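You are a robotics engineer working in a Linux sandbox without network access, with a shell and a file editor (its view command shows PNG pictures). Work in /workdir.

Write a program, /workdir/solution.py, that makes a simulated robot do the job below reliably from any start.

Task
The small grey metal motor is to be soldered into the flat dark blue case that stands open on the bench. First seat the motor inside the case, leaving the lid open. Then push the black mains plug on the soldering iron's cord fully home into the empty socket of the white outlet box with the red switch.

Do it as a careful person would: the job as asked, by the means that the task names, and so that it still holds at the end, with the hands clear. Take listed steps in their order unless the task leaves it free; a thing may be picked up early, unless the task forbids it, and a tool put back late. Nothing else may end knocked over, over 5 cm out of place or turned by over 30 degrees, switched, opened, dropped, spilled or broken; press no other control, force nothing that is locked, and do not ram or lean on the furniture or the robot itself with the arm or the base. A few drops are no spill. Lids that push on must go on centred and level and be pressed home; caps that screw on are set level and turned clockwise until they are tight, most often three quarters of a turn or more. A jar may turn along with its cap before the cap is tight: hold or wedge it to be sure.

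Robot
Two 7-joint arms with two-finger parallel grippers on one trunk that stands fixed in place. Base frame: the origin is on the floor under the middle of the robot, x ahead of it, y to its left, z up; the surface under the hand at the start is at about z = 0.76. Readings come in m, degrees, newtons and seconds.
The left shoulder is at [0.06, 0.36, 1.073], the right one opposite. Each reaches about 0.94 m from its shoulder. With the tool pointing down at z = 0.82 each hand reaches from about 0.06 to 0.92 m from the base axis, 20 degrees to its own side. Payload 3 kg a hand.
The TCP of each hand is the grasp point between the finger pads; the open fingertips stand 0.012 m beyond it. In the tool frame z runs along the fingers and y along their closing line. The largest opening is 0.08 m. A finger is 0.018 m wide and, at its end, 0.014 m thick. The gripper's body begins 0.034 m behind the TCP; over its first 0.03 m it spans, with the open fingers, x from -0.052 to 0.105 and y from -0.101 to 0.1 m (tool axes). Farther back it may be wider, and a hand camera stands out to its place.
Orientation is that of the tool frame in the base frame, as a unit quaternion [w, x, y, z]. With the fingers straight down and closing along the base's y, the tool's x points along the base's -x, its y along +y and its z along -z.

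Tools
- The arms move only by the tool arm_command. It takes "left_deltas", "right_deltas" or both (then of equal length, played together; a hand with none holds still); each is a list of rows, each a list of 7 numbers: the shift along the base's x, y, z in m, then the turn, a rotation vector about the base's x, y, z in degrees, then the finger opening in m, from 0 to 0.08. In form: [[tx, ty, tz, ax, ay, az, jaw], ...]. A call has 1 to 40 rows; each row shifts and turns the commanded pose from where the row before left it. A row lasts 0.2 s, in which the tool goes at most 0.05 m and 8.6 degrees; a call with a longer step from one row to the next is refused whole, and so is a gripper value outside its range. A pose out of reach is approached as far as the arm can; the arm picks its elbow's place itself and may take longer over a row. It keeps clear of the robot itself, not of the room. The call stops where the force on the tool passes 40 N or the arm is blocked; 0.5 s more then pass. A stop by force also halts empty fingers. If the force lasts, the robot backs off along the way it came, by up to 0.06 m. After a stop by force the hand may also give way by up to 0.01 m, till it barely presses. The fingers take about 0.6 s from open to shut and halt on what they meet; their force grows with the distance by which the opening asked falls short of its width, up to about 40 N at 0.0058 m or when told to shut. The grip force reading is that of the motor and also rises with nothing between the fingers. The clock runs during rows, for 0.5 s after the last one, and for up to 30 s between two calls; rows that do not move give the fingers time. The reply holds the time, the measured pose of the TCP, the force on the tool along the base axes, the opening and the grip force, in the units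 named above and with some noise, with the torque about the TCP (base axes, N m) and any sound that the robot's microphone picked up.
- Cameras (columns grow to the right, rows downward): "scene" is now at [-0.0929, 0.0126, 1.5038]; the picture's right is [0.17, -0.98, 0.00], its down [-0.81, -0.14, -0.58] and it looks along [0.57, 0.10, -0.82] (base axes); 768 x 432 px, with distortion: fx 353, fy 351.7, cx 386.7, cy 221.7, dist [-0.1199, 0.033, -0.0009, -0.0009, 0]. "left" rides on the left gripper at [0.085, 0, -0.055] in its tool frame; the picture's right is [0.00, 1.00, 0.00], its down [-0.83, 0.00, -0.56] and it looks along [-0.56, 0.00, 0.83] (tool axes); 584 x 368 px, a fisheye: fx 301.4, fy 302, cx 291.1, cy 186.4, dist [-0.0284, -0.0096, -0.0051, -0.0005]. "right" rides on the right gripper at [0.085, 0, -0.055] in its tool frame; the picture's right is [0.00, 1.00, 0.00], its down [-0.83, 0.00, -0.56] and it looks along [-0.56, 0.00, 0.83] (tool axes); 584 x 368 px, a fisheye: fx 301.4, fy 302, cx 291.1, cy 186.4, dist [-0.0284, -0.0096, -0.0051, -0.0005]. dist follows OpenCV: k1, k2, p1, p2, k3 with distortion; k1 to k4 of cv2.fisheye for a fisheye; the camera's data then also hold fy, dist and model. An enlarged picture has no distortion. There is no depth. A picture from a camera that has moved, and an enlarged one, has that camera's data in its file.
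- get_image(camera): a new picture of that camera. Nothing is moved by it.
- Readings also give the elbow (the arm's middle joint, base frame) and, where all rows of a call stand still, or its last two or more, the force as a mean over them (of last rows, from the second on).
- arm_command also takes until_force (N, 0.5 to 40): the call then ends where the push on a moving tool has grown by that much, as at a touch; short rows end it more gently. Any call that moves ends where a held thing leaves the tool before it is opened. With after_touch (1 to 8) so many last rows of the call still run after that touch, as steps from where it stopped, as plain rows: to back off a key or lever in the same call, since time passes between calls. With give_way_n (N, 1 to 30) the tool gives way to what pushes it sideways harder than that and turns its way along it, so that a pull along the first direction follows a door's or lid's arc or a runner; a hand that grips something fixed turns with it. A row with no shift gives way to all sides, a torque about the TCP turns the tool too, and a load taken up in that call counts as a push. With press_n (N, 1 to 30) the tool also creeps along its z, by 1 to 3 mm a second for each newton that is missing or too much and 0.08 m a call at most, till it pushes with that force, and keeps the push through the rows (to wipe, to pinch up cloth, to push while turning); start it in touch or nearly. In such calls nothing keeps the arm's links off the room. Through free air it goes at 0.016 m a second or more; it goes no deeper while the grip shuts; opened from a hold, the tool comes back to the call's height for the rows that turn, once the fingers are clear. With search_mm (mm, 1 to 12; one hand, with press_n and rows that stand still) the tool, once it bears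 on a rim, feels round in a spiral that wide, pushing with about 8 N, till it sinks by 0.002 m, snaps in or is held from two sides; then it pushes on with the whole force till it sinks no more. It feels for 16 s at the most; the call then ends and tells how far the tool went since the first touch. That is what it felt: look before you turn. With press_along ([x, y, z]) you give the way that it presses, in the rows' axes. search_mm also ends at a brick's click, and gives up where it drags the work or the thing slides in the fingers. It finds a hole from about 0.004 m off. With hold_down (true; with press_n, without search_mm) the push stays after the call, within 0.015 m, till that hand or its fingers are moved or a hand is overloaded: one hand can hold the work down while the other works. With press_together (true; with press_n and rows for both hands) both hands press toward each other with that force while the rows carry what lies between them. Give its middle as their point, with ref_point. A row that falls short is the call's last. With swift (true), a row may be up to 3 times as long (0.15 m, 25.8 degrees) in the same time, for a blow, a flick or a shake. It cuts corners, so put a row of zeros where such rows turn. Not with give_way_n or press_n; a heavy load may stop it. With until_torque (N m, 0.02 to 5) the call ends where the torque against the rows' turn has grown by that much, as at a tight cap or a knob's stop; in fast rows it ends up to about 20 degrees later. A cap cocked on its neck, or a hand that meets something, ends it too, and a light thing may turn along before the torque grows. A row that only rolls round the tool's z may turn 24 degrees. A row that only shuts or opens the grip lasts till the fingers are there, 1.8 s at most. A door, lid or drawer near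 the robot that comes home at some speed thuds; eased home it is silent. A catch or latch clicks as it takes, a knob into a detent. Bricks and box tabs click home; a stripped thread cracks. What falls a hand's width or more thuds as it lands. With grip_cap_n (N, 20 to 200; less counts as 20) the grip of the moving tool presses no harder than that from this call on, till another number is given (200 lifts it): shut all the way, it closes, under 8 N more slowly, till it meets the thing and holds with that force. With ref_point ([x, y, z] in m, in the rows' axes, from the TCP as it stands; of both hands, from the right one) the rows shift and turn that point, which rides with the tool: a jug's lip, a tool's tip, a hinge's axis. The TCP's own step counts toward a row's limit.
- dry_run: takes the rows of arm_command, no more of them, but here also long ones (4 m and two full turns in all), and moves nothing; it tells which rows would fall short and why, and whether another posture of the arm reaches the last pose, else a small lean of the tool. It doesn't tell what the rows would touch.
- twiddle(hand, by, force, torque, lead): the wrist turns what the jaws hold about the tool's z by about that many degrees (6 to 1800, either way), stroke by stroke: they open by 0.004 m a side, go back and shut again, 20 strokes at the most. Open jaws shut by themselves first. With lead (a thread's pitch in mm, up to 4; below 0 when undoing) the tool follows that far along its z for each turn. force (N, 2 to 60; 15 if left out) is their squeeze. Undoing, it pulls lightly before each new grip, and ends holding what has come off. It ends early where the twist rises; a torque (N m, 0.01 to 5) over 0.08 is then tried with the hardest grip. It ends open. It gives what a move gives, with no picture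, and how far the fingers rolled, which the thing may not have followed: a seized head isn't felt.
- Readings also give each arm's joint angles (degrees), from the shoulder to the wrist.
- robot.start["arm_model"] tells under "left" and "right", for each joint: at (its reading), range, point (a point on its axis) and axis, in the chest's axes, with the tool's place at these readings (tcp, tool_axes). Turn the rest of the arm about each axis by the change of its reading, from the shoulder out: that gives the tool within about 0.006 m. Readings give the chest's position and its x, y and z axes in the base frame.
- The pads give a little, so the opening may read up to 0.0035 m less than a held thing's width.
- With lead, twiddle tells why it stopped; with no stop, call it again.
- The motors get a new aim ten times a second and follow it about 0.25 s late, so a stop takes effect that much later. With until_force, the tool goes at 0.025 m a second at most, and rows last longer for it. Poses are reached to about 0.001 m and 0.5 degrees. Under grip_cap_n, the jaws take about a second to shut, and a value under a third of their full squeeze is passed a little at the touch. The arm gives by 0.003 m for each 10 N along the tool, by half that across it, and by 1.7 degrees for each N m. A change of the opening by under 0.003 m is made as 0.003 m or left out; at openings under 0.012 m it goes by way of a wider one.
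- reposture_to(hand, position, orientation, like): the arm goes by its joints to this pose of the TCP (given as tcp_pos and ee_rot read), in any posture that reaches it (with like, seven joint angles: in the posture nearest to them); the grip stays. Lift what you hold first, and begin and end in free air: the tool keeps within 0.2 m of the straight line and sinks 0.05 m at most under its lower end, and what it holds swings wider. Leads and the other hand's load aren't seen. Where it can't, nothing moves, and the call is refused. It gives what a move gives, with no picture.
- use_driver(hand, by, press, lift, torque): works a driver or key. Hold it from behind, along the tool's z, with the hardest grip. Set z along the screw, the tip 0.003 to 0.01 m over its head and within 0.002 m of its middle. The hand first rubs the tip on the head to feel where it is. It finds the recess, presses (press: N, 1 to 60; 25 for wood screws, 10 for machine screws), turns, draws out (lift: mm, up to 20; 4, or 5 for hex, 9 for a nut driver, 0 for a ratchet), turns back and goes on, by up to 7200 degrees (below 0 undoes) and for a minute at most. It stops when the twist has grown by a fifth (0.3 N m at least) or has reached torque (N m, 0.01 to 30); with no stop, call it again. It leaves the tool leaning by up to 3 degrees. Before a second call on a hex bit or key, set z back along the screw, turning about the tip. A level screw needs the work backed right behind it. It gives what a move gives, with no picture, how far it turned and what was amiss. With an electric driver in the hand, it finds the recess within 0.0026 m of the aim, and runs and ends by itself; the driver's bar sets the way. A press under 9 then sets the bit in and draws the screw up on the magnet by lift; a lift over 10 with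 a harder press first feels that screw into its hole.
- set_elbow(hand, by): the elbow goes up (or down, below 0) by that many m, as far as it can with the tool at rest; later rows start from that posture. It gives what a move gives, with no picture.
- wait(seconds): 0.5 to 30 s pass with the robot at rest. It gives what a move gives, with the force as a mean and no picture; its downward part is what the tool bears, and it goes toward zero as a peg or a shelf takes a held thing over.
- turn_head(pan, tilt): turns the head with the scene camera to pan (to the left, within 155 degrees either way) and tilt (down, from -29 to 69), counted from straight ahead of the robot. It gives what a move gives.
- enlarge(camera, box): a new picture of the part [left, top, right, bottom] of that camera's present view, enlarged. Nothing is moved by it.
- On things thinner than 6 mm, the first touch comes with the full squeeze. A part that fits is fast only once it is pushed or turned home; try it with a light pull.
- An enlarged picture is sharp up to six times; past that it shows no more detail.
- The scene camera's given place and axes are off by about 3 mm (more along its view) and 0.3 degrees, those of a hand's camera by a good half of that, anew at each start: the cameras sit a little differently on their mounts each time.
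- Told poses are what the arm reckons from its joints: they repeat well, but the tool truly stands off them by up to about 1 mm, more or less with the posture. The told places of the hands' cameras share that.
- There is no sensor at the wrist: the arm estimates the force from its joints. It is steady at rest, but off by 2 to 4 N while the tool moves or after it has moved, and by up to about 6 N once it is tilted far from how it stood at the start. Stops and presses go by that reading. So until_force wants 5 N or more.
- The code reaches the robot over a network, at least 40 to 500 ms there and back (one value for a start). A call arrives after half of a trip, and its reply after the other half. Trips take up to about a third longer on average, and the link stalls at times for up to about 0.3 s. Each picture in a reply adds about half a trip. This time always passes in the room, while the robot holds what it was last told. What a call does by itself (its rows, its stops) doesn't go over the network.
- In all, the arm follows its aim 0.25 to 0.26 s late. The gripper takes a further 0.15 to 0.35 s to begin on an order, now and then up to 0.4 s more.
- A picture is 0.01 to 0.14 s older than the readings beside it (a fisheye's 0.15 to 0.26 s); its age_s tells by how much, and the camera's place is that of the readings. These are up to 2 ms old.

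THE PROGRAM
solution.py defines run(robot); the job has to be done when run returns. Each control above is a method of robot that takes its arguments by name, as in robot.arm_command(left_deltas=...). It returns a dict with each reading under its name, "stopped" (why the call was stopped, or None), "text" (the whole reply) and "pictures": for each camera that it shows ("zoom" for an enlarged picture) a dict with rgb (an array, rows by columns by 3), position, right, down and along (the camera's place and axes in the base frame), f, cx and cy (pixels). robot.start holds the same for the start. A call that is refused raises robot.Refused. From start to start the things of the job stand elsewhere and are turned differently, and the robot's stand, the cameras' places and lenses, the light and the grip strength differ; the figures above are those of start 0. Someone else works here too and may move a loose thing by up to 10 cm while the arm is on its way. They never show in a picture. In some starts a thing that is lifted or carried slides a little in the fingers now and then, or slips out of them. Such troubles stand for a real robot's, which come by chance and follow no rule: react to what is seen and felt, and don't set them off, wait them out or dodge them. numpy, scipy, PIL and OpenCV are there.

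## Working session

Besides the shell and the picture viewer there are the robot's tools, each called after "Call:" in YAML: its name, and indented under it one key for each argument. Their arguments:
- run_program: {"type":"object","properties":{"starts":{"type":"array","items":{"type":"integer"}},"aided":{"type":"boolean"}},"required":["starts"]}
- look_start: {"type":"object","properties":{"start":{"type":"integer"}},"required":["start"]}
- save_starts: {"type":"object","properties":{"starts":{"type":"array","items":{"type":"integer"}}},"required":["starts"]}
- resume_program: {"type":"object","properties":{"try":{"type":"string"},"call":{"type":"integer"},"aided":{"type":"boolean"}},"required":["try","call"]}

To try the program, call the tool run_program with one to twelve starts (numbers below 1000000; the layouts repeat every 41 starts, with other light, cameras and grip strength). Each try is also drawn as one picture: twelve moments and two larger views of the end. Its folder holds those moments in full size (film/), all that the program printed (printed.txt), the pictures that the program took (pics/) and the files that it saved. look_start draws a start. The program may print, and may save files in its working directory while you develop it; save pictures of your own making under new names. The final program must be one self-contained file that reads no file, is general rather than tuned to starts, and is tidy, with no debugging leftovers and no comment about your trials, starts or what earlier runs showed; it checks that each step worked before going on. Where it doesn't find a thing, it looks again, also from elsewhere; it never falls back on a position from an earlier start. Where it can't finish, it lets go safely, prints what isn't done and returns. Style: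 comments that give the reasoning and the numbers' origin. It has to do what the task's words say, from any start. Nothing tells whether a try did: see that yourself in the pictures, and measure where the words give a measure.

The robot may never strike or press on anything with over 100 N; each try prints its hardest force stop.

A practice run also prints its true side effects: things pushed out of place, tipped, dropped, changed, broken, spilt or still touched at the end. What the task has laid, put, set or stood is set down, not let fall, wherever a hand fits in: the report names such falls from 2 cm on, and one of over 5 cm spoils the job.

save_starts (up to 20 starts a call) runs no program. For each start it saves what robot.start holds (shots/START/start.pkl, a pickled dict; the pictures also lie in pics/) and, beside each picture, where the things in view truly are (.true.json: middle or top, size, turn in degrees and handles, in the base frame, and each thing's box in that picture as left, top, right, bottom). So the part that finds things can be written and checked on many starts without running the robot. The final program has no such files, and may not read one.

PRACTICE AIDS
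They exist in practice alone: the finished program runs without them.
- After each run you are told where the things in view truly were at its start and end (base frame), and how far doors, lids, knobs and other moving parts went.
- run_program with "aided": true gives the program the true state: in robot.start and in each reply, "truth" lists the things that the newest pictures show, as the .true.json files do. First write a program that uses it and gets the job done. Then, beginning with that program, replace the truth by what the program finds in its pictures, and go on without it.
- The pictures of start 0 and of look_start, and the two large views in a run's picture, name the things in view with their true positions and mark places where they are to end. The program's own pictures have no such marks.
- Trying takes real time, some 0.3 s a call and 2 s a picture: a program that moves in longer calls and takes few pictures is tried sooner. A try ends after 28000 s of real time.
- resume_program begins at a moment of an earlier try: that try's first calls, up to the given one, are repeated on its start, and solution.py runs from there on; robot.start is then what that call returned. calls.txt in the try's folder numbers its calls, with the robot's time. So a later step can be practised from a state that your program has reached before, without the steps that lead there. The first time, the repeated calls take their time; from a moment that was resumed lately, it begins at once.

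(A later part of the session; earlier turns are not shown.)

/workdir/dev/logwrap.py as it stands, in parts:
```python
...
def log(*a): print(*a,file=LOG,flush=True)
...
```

```bash
cd /workdir; cat > dev/ev.sh <<'EOF'
grep -nE '^(#|!!|cpu|   )' /workdir/runs/$1/log.txt | grep -vE '#  check|best_fit|ended|   push |plug_at_hand|choose none|find_socket|SETBACK stopped' | sed -E 's/missing None socket \[[^]]*\] yaw [-0-9.]* //; s/\| clutter.*//; s/np.float64//g; s/([0-9]\.[0-9]{2})[0-9]+/\1/g; s/arm_command //; s/; the commanded.*//; s/ socket \[.*//' | cut -c1-150
EOF
for s in 14 15 18; do echo == $s; bash dev/ev.sh 021_start$s; done
```

```text
== 14
9:# survey | M [-0.3, -1.3, 0.3] yaw 0.2 tilt 1/0 | P [0.9, -0.8, 0.1] yaw 0.1 tilt 1,-2/3 
13:# choose right 1.67 0.04 [-155.  -20.] [-128.  -20.] aside None 0.7s
17:# choose right 1.50 0.04 [-155.  -20.] [-128.  -20.] aside None 0.5s
40:# survey | M [1.4, -2.6, -1.0] yaw -0.7 tilt 0/8 | P [0.9, -1.5, -0.1] yaw 0.0 tilt 1,-2/3 
44:# choose right 0.39 0.05 [-91.  20.] [ 0. 22.] aside None 0.6s
48:# choose right 0.29 0.05 [-91.  19.] [ 0. 22.] aside None 0.5s
56:!! 76 ['stopped in row 4 (right hand): the held thing left the tool
69:# survey | M [1.4, -2.4, -1.2] yaw -0.9 tilt -0/8 | P [0.8, -0.2, 0.2] yaw 4.8 tilt 4,-50/49 
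74:# choose left 0.73 0.05 [-80.  30.] [-80.  30.] aside ((-1.55), 55) 0.4s
79:# choose left 0.71 0.05 [276.  30.] [276.  30.] aside ((-0.76), 55) 0.4s
85:# choose left 0.57 0.05 [276.  30.] [276.  30.] aside ((-0.68), 55) 0.3s
93:!! 120 ['stopped in row 6 (left hand): the held thing left the tool
106:# survey | M [1.2, -2.3, -1.1] yaw -0.9 tilt 1/8 | P [0.8, -1.3, -0.8] yaw -2.2 tilt 3,-49/49 
111:# choose left 0.63 0.05 [103. -10.] [103. -10.] aside ((178.95), -30) 0.4s
116:# choose left 0.69 0.05 [281.  30.] [281.  30.] aside ((-0.80), 55) 0.3s
121:# choose left 0.59 0.05 [284.  30.] [284.  30.] aside ((-1.25), 55) 0.4s
129:# choose left -4.86 0.0 False [-1. 55.] aside None 0.3s
145:# survey | M [1.3, -2.2, -1.1] yaw -1.1 tilt 0/8 | P [0.4, -1.3, -0.8] yaw 0.3 tilt -0,-51/50 
150:# choose left 0.72 0.05 [21. 30.] [21. 30.] aside ((0.01), 55) 0.3s
155:# choose left 0.58 0.05 [21. 30.] [21. 30.] aside ((0.02), 55) 0.3s
163:# choose left -4.92 0.0 False [ 0. 55.] aside None 0.1s
178:# survey | M [1.4, -2.1, -1.1] yaw -1.2 tilt 1/8 | P [0.9, -1.3, -0.6] yaw -0.5 tilt 1,-49/50 
182:# choose right 0.53 0.05 [ 28. -13.] [ 0. 36.] aside None 0.3s
186:# choose right 0.41 0.05 [ 27. -13.] [ 0. 36.] aside None 0.3s
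194:!! 242 ['stopped in row 5 (right hand): the held thing left the tool
207:# survey | M [1.5, -1.8, -1.0] yaw -1.4 tilt 1/8 | P [0.6, -1.2, -0.4] yaw 0.2 tilt 2,-48/50 
211:# choose right 0.55 0.05 [ 31. -12.] [ 0. 36.] aside None 0.4s
215:# choose right 0.43 0.05 [ 31. -13.] [ 0. 36.] aside None 0.3s
228:# held_plug tips [-14.2, -0.7, 31.9] pitch 37.3
233:   enter 0.0 0.00
246:   pushed 1.0
255:# survey | M [1.7, -2.2, -1.0] yaw -0.9 tilt 0/8 | P [1.9, -1.5, -1.0] yaw 0.1 tilt -0,-1/1 
257:cpu 78
== 15
9:# survey | M [0.4, 0.2, 0.4] yaw 0.1 tilt 1/0 | P [-1.1, -2.6, -0.1] yaw -0.2 tilt 0,12/12 
13:# choose left 0.45 0.04 [256. -20.] [241. -20.] aside None 0.7s
17:# choose left 0.33 0.04 [256. -20.] [241. -20.] aside None 0.8s
40:# survey | M [-0.8, -0.4, -0.5] yaw 3.0 tilt -2/18 | P [-0.7, -2.7, 0.0] yaw -0.2 tilt 0,12/12 
45:# choose left 0.12 0.05 [36.  0.] [36.  0.] aside ((180.02), 10) 0.3s
50:# choose left 0.00 0.05 [36.  0.] [36.  0.] aside ((180.02), 10) 0.2s
58:!! 76 ['stopped in row 5 (left hand): the held thing left the tool
68:# survey | M [-1.1, -0.4, -0.5] yaw 2.6 tilt -3/18 | P [-1.2, -1.9, 0.0] yaw -0.5 tilt -0,11/11 
73:# choose left 0.12 0.05 [43.  0.] [43.  0.] aside ((179.99), 10) 0.3s
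78:# choose left 0.00 0.05 [42.  0.] [42.  0.] aside ((179.99), 10) 0.3s
86:# choose left -4.87 0.0 False [180.  10.] aside None 0.1s
99:# survey | M [-0.9, -0.5, -0.5] yaw 3.0 tilt -3/18 | P [-0.2, -1.5, -0.6] yaw -117.0 tilt 91,3/90 
104:# choose left 0.43 0.05 [207. -20.] [207. -20.] aside ((270.04), 55) 0.5s
109:# choose left 0.31 0.05 [207. -20.] [207. -20.] aside ((270.03), 55) 0.4s
117:# choose left -5.08 0.0 False [270.  55.] aside None 0.1s
132:# survey | M [-0.9, -0.3, -0.6] yaw 2.5 tilt -2/18 | P [-0.6, -1.6, -0.6] yaw -71.3 tilt 89,-3/90 
137:# choose left 0.42 0.05 [231. -20.] [231. -20.] aside ((270.03), 55) 0.4s
142:# choose left 0.30 0.05 [232. -20.] [232. -20.] aside ((270.02), 55) 0.4s
150:# choose left -5.03 0.0 False [270.  55.] aside None 0.1s
165:# survey | M [-0.8, -0.2, -0.6] yaw 2.9 tilt -2/18 | P [-1.6, 0.8, -0.2] yaw -114.4 tilt -5,-88/90 
170:# choose right 0.39 0.05 [-131.  -20.] [-131.  -20.] aside ((4.49), 55) 0.3s
175:# choose right 0.31 0.05 [-136.  -20.] [-136.  -20.] aside ((0.19), 55) 0.3s
182:# plug_in [] SETBACK the fingers didn't close on the plug as they should
191:# survey | M [-1.1, -0.3, -0.7] yaw 2.3 tilt -2/18 | P [-0.5, -0.3, -0.6] yaw -31.4 tilt 90,1/90 
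196:# choose right 0.42 0.05 [-139.  -30.] [-139.  -30.] aside ((-89.98), 55) 0.3s
201:# choose right 0.31 0.05 [-139.  -30.] [-139.  -30.] aside ((-89.98), 55) 0.3s
209:# choose right -5.03 0.0 False [-90.  55.] aside None 0.1s
224:# survey | M [-1.4, -0.3, -0.4] yaw 2.9 tilt -2/18 | P [-0.9, 0.8, 0.2] yaw -1.2 tilt 1,-49/50 
228:# choose right 0.35 0.05 [-16. -22.] [ 0. 27.] aside None 0.6s
232:# choose right 0.25 0.05 [-15. -23.] [ 0. 27.] aside None 0.5s
245:# held_plug tips [-7.6, 1.7, 35.0] pitch 27.6
251:   enter 0.0 0.00
262:   pushed 1.0
272:# survey | M [-1.1, -0.3, -0.7] yaw 1.7 tilt -1/19 | P [-1.6, -2.6, -0.2] yaw -0.2 tilt -0,1/1 
274:cpu 77
== 18
9:# survey | M [0.9, -1.3, 0.7] yaw -0.2 tilt -0/0 | P [-0.6, -1.2, 0.8] yaw 0.4 tilt -1,-1/1 
13:# choose left 1.70 0.04 [ 73. -20.] [183. -20.] aside None 1.3s
17:# choose left 1.57 0.04 [ 73. -20.] [183. -20.] aside None 1.1s
21:# confirm ['left', 'motor', 'case'] SETBACK the motor isn't where it was
22:# seat_motor [] SETBACK the motor isn't where it was
30:# survey | M [1.1, -1.9, -0.1] yaw 0.7 tilt 1/102 | P [-0.5, -1.3, 0.8] yaw 0.4 tilt -1,-1/1 
34:# choose left 1.41 0.04 [193. -20.] [183. -20.] aside None 0.7s
38:# choose left 1.29 0.04 [192. -20.] [183. -20.] aside None 0.6s
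43:# confirm ['left', 'motor', 'case'] SETBACK the case isn't where it was
44:# seat_motor [] SETBACK the case isn't where it was
51:# survey | M [1.2, -1.7, -0.1] yaw 0.8 tilt 1/102 | P [-0.4, -1.1, 0.7] yaw 0.4 tilt -1,-1/1 
55:# choose left 1.41 0.04 [193. -20.] [183. -20.] aside None 0.7s
59:# choose left 1.29 0.04 [192. -20.] [183. -20.] aside None 0.7s
64:# confirm ['left', 'motor', 'case'] SETBACK the case isn't where it was
65:# seat_motor [] SETBACK the case isn't where it was
72:# survey | M [1.2, -1.8, -0.3] yaw 0.8 tilt 1/102 | P [-0.4, -1.3, 0.7] yaw 0.4 tilt -1,-1/1 
76:# choose left 0.58 0.04 [103. -20.] [183. -20.] aside None 0.7s
80:# choose left 0.46 0.04 [103. -20.] [183. -20.] aside None 0.7s
103:# survey | M [0.8, 0.3, 1.5] yaw 4.3 tilt 5/66 | P [-0.4, -1.0, 0.6] yaw 0.4 tilt -1,-1/1 
107:# choose left 0.74 0.05 [168.  19.] [ 0. 32.] aside None 1.3s
111:# choose left 0.62 0.05 [168.  19.] [ 0. 32.] aside None 1.1s
124:# held_plug tips [-3.6, -2.4, 33.9] pitch 20.1
135:# held_plug tips [-10.2, -2.3, 32.8] pitch 30.0
139:   enter 0.0 0.00
152:   pushed 1.0
161:# survey | M [1.2, 0.0, 1.6] yaw 4.7 tilt 5/66 | P [-0.8, -0.3, 0.4] yaw 0.2 tilt 0,0/0 
163:cpu 49
```

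```bash
cd /workdir && wc -l src/*.py && cat src/a_head.py src/b_fit.py
```

```text
  293 src/a_head.py
  187 src/b_fit.py
  114 src/c_rig.py
  341 src/d_scene.py
   70 src/e_job.py
  591 src/f_steps.py
    4 src/g_run.py
 1600 total
"""Seat the motor in the open case, then push the iron's plug into the socket.

The things are found by colour and placed by fitting their outlines to
pictures from several cameras. Each move is first tried on a model of the arm,
because the light lid stands in the way and the socket lies at the very end of
the arm's reach: it is reached only with the fingers pitched forward. Where the
plug can't be picked up at that pitch, it is picked up more steeply and swung
upright in the fingers by pushing its pins against the outlet's front edge.

Lengths are in m, angles in degrees, forces in N, places in the base frame.
"""
import contextlib
import itertools
from collections import Counter, namedtuple

import cv2
import numpy as np
from scipy import ndimage
from scipy.spatial.transform import Rotation as Rot

BENCH = 0.76                # the bench top, as the task gives it
UP = np.array([0.0, 0.0, 1.0])
SIDE = {"left": 1, "right": -1}

# Sizes of the things, measured from close pictures.
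MOTOR_RADIUS, MOTOR_BODY, MOTOR_SHAFT = 0.0104, 0.026, 0.008
MOTOR = np.array([MOTOR_BODY, 2 * MOTOR_RADIUS, 2 * MOTOR_RADIUS])
CASE = np.array([0.078, 0.118, 0.017])      # the hinge runs along its -x edge
CASE_WALL, CASE_FLOOR = 0.002, 0.0045
LID, LID_OPEN = np.r_[CASE[:2], CASE_WALL], 95.0
PLUG = np.array([0.034, 0.034, 0.024])      # cord towards -x, pins down
PLUG_ROUNDING = 0.006
RELIEF_RADIUS, RELIEF_END = 0.0045, (-0.030, 0.0, 0.002)     # the cord's sleeve
PIN_LENGTH, PIN_SPACING, PIN_RADIUS = 0.019, 0.019, 0.002
TIPS = np.array([0.0, 0.0, -PLUG[2] / 2 - PIN_LENGTH])
PLATE_TOP = BENCH + 0.041   # the socket's flat face
PLATE_HALF = 0.042
SWITCH_OFFSET = 0.066       # from the socket's middle to the red switch
OUTLET, OUTLET_MIDDLE = np.array([0.09, 0.146, 0.03]), (0, -0.027, -0.026)      # from the socket

PAD = 0.004                 # the middle of the pads lies this far past the TCP


class Setback(Exception):
    """A step didn't work out; the caller lets go, looks again and retries."""


# --------------------------------------------------------------- geometry
# A hand pose is (x, y, z, heading, pitch, roll) of the middle of the pads.
# With the fingers down, heading is the side where the hand's camera sits;
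# pitch swings the fingertips to that side.

def other(hand):
    return "left" if hand == "right" else "right"


def turn(axes, angles):
    return Rot.from_euler(axes, angles, degrees=True).as_matrix()


def wrap(angle):
    return (angle + 180.0) % 360.0 - 180.0


def bearing(vector):
    return np.degrees(np.arctan2(vector[..., 1], vector[..., 0]))


def level(angle):
    """The level unit vector with that bearing."""
    return turn("z", angle)[..., 0]


def unit(vector):
    return vector / np.linalg.norm(vector, axis=-1, keepdims=True)


def tool_axes(pose):
    return turn("ZXY", pose[..., [3, 5, 4]] + [0, 180, 0])


def pitched(pitch):
    """The tool's axes at that pitch and heading 0."""
    return tool_axes(np.r_[0, 0, 0, 0, pitch, 0.0])


def tool_point(pose):
    return pose[..., :3] - PAD * tool_axes(pose)[..., 2]


def pose_of(point, axes):
    heading, roll, pitch = Rot.from_matrix(axes * [1, -1, -1]).as_euler("ZXY", degrees=True)
    return np.r_[point, heading, -pitch, roll]


def shifted(pose, shift):
    return pose + np.r_[shift, 0, 0, 0]


def raised(pose, height):
    return shifted(pose, UP * max(0.0, height - pose[2]))


def upright(pose):
    return np.r_[pose[:4], 0, 0]


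def sample(route, step, angle):
    """Poses along a route (or a batch of routes), its first one left out."""
    poses = []
    for a, b in zip(route, route[1:]):
        change = b - a
        count = max(1, np.linalg.norm(change[..., :3], axis=-1).max() / step,
                    np.linalg.norm(change[..., 3:], axis=-1).max() / angle)
        poses += list(np.linspace(a, b, int(np.ceil(count)) + 1)[1:])
    return np.array(poses)


def corners(size, middle=(0, 0, 0)):
    return np.array(list(itertools.product((-0.5, 0.5), repeat=3))) * size + middle


def box_skin(size, step=0.007):
    """Points on the faces of a box round the origin."""
    lines = [np.linspace(-1, 1, max(2, int(side / step) + 1)) for side in size]
    grid = np.stack(np.meshgrid(*lines), -1).reshape(-1, 3)
    return grid[np.abs(grid).max(1) == 1] * size / 2


def on_case(case, points):
    """From the case's frame to the base frame; a case is (x, y, yaw, lid)."""
    return points @ turn("z", case[2]).T + [case[0], case[1], BENCH]


def on_lid(case, points):
    """The same from a frame in the middle of the lid."""
    from_hinge = points + [CASE[0] / 2, 0, CASE_WALL / 2]
    return on_case(case, from_hinge @ turn("y", -case[3]).T + [-CASE[0] / 2, 0, CASE[2]])


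def wall_skin(case):
    tray = box_skin(CASE)
    return on_case(case, tray[(np.abs(tray[:, :2]) > CASE[:2] / 2 - 1e-6).any(1)] + UP * CASE[2] / 2)


def lid_skin(case):
    return on_lid(case, box_skin(LID))


def thing_axes(thing):
    """The motor and the plug are (x, y, z, yaw, roll, tilt) of the middle of
    the body. Tilt lifts the motor's shaft, and swings the pins away from the cord."""
    return turn("ZXY", thing[..., 3:] * [1, 1, -1])


# ------------------------------------------------------- the arm as a model

class ArmModel:
    """Kinematics from robot.start["arm_model"], for many postures at once."""

    def __init__(self, model, chest, side):
        self.side = side
        self.zero = np.array(model["at"])
        self.low, self.high = np.array(model["range"]).T + [[3], [-3]]
        self.low[3] = 31        # the elbow is straight, and useless, at 27
        self.points = np.array(model["point"]) + chest
        self.axes = unit(np.array(model["axis"]))
        self.tcp = np.array(model["tcp"]) + chest
        self.tool = Rot.from_matrix(np.array(model["tool_axes"]).T).as_matrix()

    def forward(self, joints):
        """The TCP, the tool's axes, and each joint's point and axis."""
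        spin, shift = np.tile(np.eye(3), (len(joints), 1, 1)), np.zeros((len(joints), 3))
        points, axes = [], []
        for j, angle in enumerate(np.radians(joints - self.zero).T):
            points.append(spin @ self.points[j] + shift)
            axes.append(spin @ self.axes[j])
            link = Rot.from_rotvec(axes[j] * angle[:, None])
            spin = link.as_matrix() @ spin
            shift = link.apply(shift - points[j]) + points[j]
        return spin @ self.tcp + shift, spin @ self.tool, np.stack(points, 1), np.stack(axes, 1)

    def follow(self, joints, poses):
        """Postures for the poses by least joint motion, as the robot moves,
        and what is left of the way (a radian counts as 0.3 m)."""
        goal, goal_axes = tool_point(poses), tool_axes(poses)
        for _ in range(6):
            tcp, tool, points, axes = self.forward(joints)
            error = np.c_[goal - tcp, 0.3 * Rot.from_matrix(goal_axes @ tool.swapaxes(1, 2)).as_rotvec()]
            miss = np.linalg.norm(error, axis=1)
            if miss.max() < 3e-4:
                break
            effect = np.concatenate([np.cross(axes, tcp[:, None] - points), 0.3 * axes], 2)
            for _ in range(2):      # the second time without joints at their stops
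                normal = effect.swapaxes(1, 2) @ effect + 1e-4 * np.eye(6)
                step = np.degrees(effect @ np.linalg.solve(normal, error[..., None]))[..., 0]
                stuck = np.where(step < 0, joints <= self.low, joints >= self.high)
                effect = effect * ~stuck[..., None]
            step /= np.maximum(1, np.abs(step).max(1, keepdims=True) / 20)
            joints = np.clip(joints + step, self.low, self.high)
        return joints, miss

    def posture(self, pose):
        """The posture in which the arm arrives at the pose from its start posture."""
        joints, start = self.zero[None], pose_of(self.tcp, self.tool)
        start[3] = 180 * self.side
        for step in sample([start, self.drawn_in(upright(raised(pose, 0.95))), pose], 0.04, 15):
            joints, _ = self.follow(joints, step[None])
        return joints[0]

    def overreach(self, pose):
        """How much too far the pose is. By the model, the wrist lies 0.207 up
        the tool's axis and 0.088 off it, and 0.719 from the shoulder with a
        straight elbow; 0.716 leaves the elbow some 11 degrees of bend."""
        fingers = tool_axes(pose)[:, 2]
        way = tool_point(pose) - 0.207 * fingers - self.points[1]
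        return np.hypot(way @ fingers, np.linalg.norm(np.cross(way, fingers)) - 0.088) - 0.716

    def drawn_in(self, pose):
        """The pose, drawn towards the shoulder until it is easy to reach."""
        inward = unit((self.points[1] - pose[:3]) * [1, 1, 0])
        return shifted(pose, inward * max(0.0, self.overreach(pose) + 0.025))

    def wrist_balls(self, joints):
        """Middles of balls of radius WRIST that cover the wrist and the forearm,
        which bulges towards the other arm."""
        tcp, tool, points, axes = self.forward(joints)
        wrist, inward, back = points[:, 5], -self.side * axes[:, 5], axes[:, 4]
        back = back * np.sign(back[0] @ (points[0, 3] - wrist[0]))
        balls = [wrist + a * inward + b * back for a, b in
                 ((0, 0), (0.04, 0), (0.08, 0), (0.075, 0.07), (0.04, 0.15), (0, 0.23))]
        balls += [tcp - d * tool[..., 2] for d in (0.145, 0.18, 0.215)]
        return np.stack(balls, 1)


WRIST = 0.058


def hand_boxes(gap):
    """The hand as boxes in the tool frame, as rows of (from, to) for x, y and
    z: measured from pictures that one hand took of the other."""
    boxes = [(-0.019, 0.019, -0.104, 0.104, -0.050, -0.033),    # the body
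             (-0.027, 0.027, -0.104, 0.104, -0.075, -0.050),
             (-0.032, 0.032, -0.104, 0.104, -0.155, -0.075),
             (-0.053, -0.027, -0.018, 0.018, -0.086, -0.043),   # its connector
             (0.072, 0.113, -0.016, 0.016, -0.085, -0.045),     # the camera
             (0.030, 0.080, -0.008, 0.008, -0.100, -0.068)]     # its bracket
    for half, inner, outer, z0, z1 in ((0.011, 0.011, 0.027, -0.036, -0.014),
                                       (0.010, 0.008, 0.021, -0.014, -0.006),
                                       (0.009, 0.000, 0.014, -0.006, 0.013)):
        boxes += [(-half, half, gap / 2 + inner, gap / 2 + outer, z0, z1),
                  (-half, half, -gap / 2 - outer, -gap / 2 - inner, z0, z1)]
    return np.array(boxes).reshape(-1, 3, 2)


AMPLE = 0.03            # more room than this makes no difference
OUT_OF_REACH = -1       # the room on a route that the arm can't follow


def hand_room(pose, boxes, obstacles):
    """The least distance from the boxes to the obstacle points, and to the
    bench for all but the fingers."""
    middles, halves = boxes.mean(2), (boxes[..., 1] - boxes[..., 0]) / 2
    axes, tcp = tool_axes(pose), tool_point(pose)
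    heights = tcp[2] + middles @ axes[2] - halves @ np.abs(axes[2]) - BENCH
    room = min(AMPLE, heights[:6].min())
    local = (obstacles - tcp) @ axes
    local = local[((local > boxes[..., 0].min(0) - AMPLE) & (local < boxes[..., 1].max(0) + AMPLE)).all(1)]
    if len(local):
        outside = np.abs(local[:, None] - middles) - halves
        room = min(room, (np.linalg.norm(outside.clip(0), axis=2) + outside.max(2).clip(None, 0)).min())
    return room


def try_routes(model, joints, routes, boxes, obstacles):
    """End postures of the routes, and the least room along each. All routes
    have the same number of waypoints, and each has its own boxes."""
    routes = np.array(routes)
    joints = np.broadcast_to(joints, (len(routes), 7))
    room = np.full(len(routes), AMPLE)
    tall = obstacles[obstacles[:, 2] > BENCH + 0.03][::3]
    for poses in sample(routes.swapaxes(0, 1), 0.02, 10):
        joints, miss = model.follow(joints, poses)
        room[miss > 0.002] = OUT_OF_REACH
        balls = model.wrist_balls(joints)
        for i in np.flatnonzero(room > 0):
            low = balls[i][balls[i][:, 2] < tall[:, 2].max() + WRIST + AMPLE]
            if len(low):
                room[i] = min(room[i], np.linalg.norm(low[:, None] - tall, axis=2).min() - WRIST)
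            room[i] = min(room[i], hand_room(poses[i], boxes[i], obstacles))
    return joints, room


# ---------------------------------------------------------------- pictures

def log_colours(rgb):
    """Brightness, redness and blueness as logarithms, so that the exposure,
    which changes with every picture, drops out of the last two."""
    red, green, blue = np.moveaxis(np.log(rgb + 2.0), -1, 0)
    return np.array([(red + green + blue) / 3, red - green, blue - red])


def project(picture, points):
    """Columns and rows of the points in a picture; NaN outside its lens's field."""
    rays = points - picture["position"]
    x, y, z = (rays @ picture[axis] for axis in ("right", "down", "along"))
    k, slant = picture.get("dist"), np.arctan2(np.hypot(x, y), z)
    if picture.get("model") == "fisheye":
        scale = slant * np.polyval([*k[::-1], 1], slant ** 2) / np.hypot(x, y).clip(1e-9)
        u, v, field = x * scale, y * scale, np.radians(55)      # dark corners beyond
    else:
        u, v, field = x / z.clip(1e-3), y / z.clip(1e-3), np.radians(60)
        if picture.get("model") == "radial":
            r2 = u * u + v * v
            scale = np.polyval([k[4], k[1], k[0], 1], r2) + 2 * (k[2] * v + k[3] * u)
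            u, v = u * scale + k[3] * r2, v * scale + k[2] * r2
    pixels = np.array([picture["cx"] + picture["f"] * u, picture["cy"] + picture.get("fy", picture["f"]) * v])
    return np.where(slant < field, pixels, np.nan)


def sample_image(picture, image, points):
    return ndimage.map_coordinates(image, np.nan_to_num(project(picture, points)[::-1], nan=-9), order=1, cval=np.nan)


class Shot:
    """A picture as three measures, each from the yellow mat as that camera sees it.
    cool: 0 on the mat and about that on the wood, 0.27 on white, 0.4 on the motor
    and the plug, 0.55 to 0.9 on the case.
    red: 0.15 on the wood, over 0.6 on the switch.
    shade, the darkness against the 6 cm around: 0.5 in shadows, over 1.1 on the
    plug if it lies on the mat."""

    def __init__(self, camera, picture, tint, target, hands, looseness):
        self.camera, self.picture, self.eye = camera, picture, np.array(picture["position"])
        self.hands, self.looseness = hands, looseness
        self.pixel = np.linalg.norm(target - self.eye) / picture["f"]       # its size at the target
        if picture.get("model") != "fisheye":
            self.pixel *= max(unit(target - self.eye) @ picture["along"], 0.5) ** 1.5
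        self.light, red, blue = log_colours(cv2.GaussianBlur(picture["rgb"].astype(np.float32), (0, 0), 1))
        self.red, self.cool = red - tint[0], blue - tint[1]
        self.shade = ndimage.grey_closing(self.light, round(0.06 / self.pixel) | 1, mode="nearest") - self.light
        not_blue = np.clip((0.7 - self.cool) / 0.2, 0, 1)
        self.looks = {"case": self.cool.clip(0, 0.5),
                      "plug": (self.cool + 0.4 * self.shade).clip(0, 0.8) * not_blue,
                      "motor": (self.cool + 0.2 * self.shade).clip(0, 0.5) * not_blue}

    def at(self, image, points):
        return sample_image(self.picture, image, points)

    def hidden(self, points, blocks, margin=0.003):
        """Which of the points lie behind a hand or a block (origin, axes, boxes)."""
        flat = points.reshape(-1, 3)
        hidden = np.zeros(len(flat), bool)
        for origin, axes, boxes in self.hands + blocks:
            boxes = boxes + [-margin, margin] - ((self.eye - origin) @ axes)[:, None]
            boxes = boxes[(boxes.prod(2) > 0).any(1)]       # not the camera's own housing
            scales = 1 / (axes.T @ (flat - self.eye).T + 1e-12)
            for part in np.array_split(boxes, 1 + len(boxes) * len(flat) // 100000):
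                low, high = part[..., :1] * scales, part[..., 1:] * scales
                enter, leave = np.minimum(low, high).max(1), np.maximum(low, high).min(1)
                hidden |= (enter.clip(0) < leave.clip(None, 1)).any(0)
        return hidden.reshape(points.shape[:-1])


def block(origin, axes, size):
    return origin, axes, np.array([-size / 2, size / 2]).T[None]


# ---------------------------------------------------------- fitting outlines

def rod(radius, start, end):
    """Points round both ends of a cylinder that runs along x or z."""
    ring = radius * level(np.arange(0, 360, 15.0)[:, None])
    if start[0] != end[0]:
        ring = ring[:, ::-1]
    return np.r_[ring + start, ring + end]


def rounded_box(size, radius):
    ball = unit(box_skin(np.ones(3), 0.13))
    return np.sign(ball) * (size / 2 - radius) + radius * ball


# The plug's round edges mirror the bench, so it looks 0.5 mm smaller than it is.
RIGID_PARTS = {
    "motor": [rod(MOTOR_RADIUS, (-MOTOR_BODY / 2, 0, 0), (MOTOR_BODY / 2, 0, 0)),
              rod(0.001, (MOTOR_BODY / 2, 0, 0), (MOTOR_BODY / 2 + MOTOR_SHAFT, 0, 0))],
    "plug": [rounded_box(PLUG - 0.0005, PLUG_ROUNDING),
             rod(RELIEF_RADIUS, (0, 0, RELIEF_END[2]), RELIEF_END),
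             *(rod(PIN_RADIUS, (0, y, 0), (0, y, TIPS[2])) for y in (-PIN_SPACING / 2, PIN_SPACING / 2))]}


def convex_parts(thing, poses):
    """The corners of each part of a thing, in each of the poses."""
    if thing == "case":
        tray, lid = corners(CASE, UP * CASE[2] / 2), corners(LID)
        return [np.array([on_case(case, tray) for case in poses]), np.array([on_lid(case, lid) for case in poses])]
    return [poses[:, None, :3] + part @ thing_axes(poses).swapaxes(1, 2) for part in RIGID_PARTS[thing]]


def outline(parts, eye, step):
    """Points along the outline of the parts as seen from the eye, in each of the
    poses, and the outward normals there. The first pose picks the points."""
    pieces, cones = [], []
    for part in parts:
        middle, rays = part[0].mean(0), part[0] - eye
        ahead, *across = np.linalg.svd([middle - eye])[2]
        flat = rays @ np.transpose(across) / (rays @ ahead)[:, None]
        hull = cv2.convexHull(flat.astype(np.float32), returnPoints=False)[:, 0]
        ring = part[:, np.r_[hull, hull[0]]]
        sides = np.diff(ring, axis=1)
        normals = np.cross(sides[0], unit(rays[hull]))
        ends = np.r_[0, np.cumsum(np.linalg.norm(normals, axis=1))]
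        normals = unit(normals) * np.sign((normals @ (eye - middle)).sum())
        side, share = np.divmod(np.interp(np.arange(0, ends[-1], step), ends, np.arange(len(ends))), 1)
        side = side.astype(int)
        pieces.append((ring[:, side] + sides[:, side] * share[:, None], normals[side]))
        cones.append(normals)
    points, normals = np.concatenate([p for p, _ in pieces], 1), np.concatenate([n for _, n in pieces])
    outer = np.all([((points[0] - eye) @ cone.T).max(1) > -1e-4 for cone in cones], axis=0)
    return points[:, outer], normals[outer]


def find_edges(shot, image, points, normals, window):
    """How far out from each point the image drops within the window, and how
    clearly (0 to 1; NaN outside the picture). A drop of 0.25 is a clear edge."""
    profiles = shot.at(image, points[:, None] + normals[:, None] * np.linspace(-window, window, 12)[:, None])
    outer = profiles[:, -2:].mean(1)
    drop = profiles[:, :2].mean(1) - outer
    share = np.clip((profiles - outer[:, None]) / drop.clip(0.01)[:, None], 0, 1).mean(1)
    offset = 2 * share - 1
    return offset * window * 12 / 11, np.clip(drop / 0.25, 0, 1) * (1 - offset ** 2)


class Fit(namedtuple("Fit", "pose match seen views")):
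    """Seen is the length of outline in view, match the share of it that shows as
    an edge, views the number of shots with 3 cm of it or more."""

    def worth(self):
        return (self.match - 0.3) * self.seen


BROAD, COARSE, FINE = (25, 25, 18, 18, 12), (8, 8, 6, 6, 4, 4, 3), (4, 3, 3, 2, 2, 1.5, 1.5, 1.2, 1.2)     # windows, mm


def fit(thing, start, spread, shots, blocks, windows, floor=None):
    """The pose at which a thing's outline lies on the edges in the shots, by
    Gauss-Newton steps within ever narrower windows. Spread is how sure the start
    is. Besides the pose, each shot has four unknowns: its camera's error of
    place, and up to a pixel by which blur swells the thing. With a floor (a
    height), the thing is drawn to rest on it."""
    count, step = len(start), 0.006 if thing == "case" else 0.002
    state = np.zeros(count + 4 * len(shots))       # in units of each unknown's spread
    for window in windows:
        parts = convex_parts(thing, start + spread * (state[:count] + 0.01 * np.eye(count + 1, count, -1)))
        rows, misses, hits = [np.eye(len(state))], [-state], []
        for shot, own in zip(shots, range(count, len(state), 4)):
            points, normals = outline(parts, shot.eye, step)
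            spots = points[0] + shot.looseness * state[own:own + 3] + shot.pixel * state[own + 3] * normals
            reach = max(window / 1000, 3.5 * shot.pixel)
            offsets, clear = find_edges(shot, shot.looks[thing], spots, normals, reach)
            seen = np.isfinite(clear) & ~shot.hidden(points[0], blocks)
            row = np.zeros((len(spots), len(state)))
            row[:, :count] = ((points[1:] - points[0]) * normals).sum(2).T / 0.01
            row[:, own:own + 3], row[:, own + 3] = shot.looseness * normals, shot.pixel
            weights = clear[seen] / (0.6 * reach)
            rows.append(row[seen] * weights[:, None])
            misses.append(offsets[seen] * weights)
            hits.append(clear[seen])
        if floor is not None:
            lowest = np.concatenate(parts, 1)[..., 2].min(1) - floor
            leeway = np.hypot(0.0015, max(lowest[0], 0) / 2)       # it may lie on the cord or a rim
            rows.append([np.pad((lowest[1:] - lowest[0]) / 0.01, (0, 4 * len(shots))) / leeway])
            misses.append([-lowest[0] / leeway])
        rows = np.concatenate(rows)
        state += np.linalg.solve(rows.T @ rows, rows.T @ np.concatenate(misses))
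    views, hits = sum(len(hit) * step > 0.03 for hit in hits), np.concatenate(hits)
    return Fit(start + spread * state[:count], hits.sum() / max(len(hits), 1), len(hits) * step, views)
```

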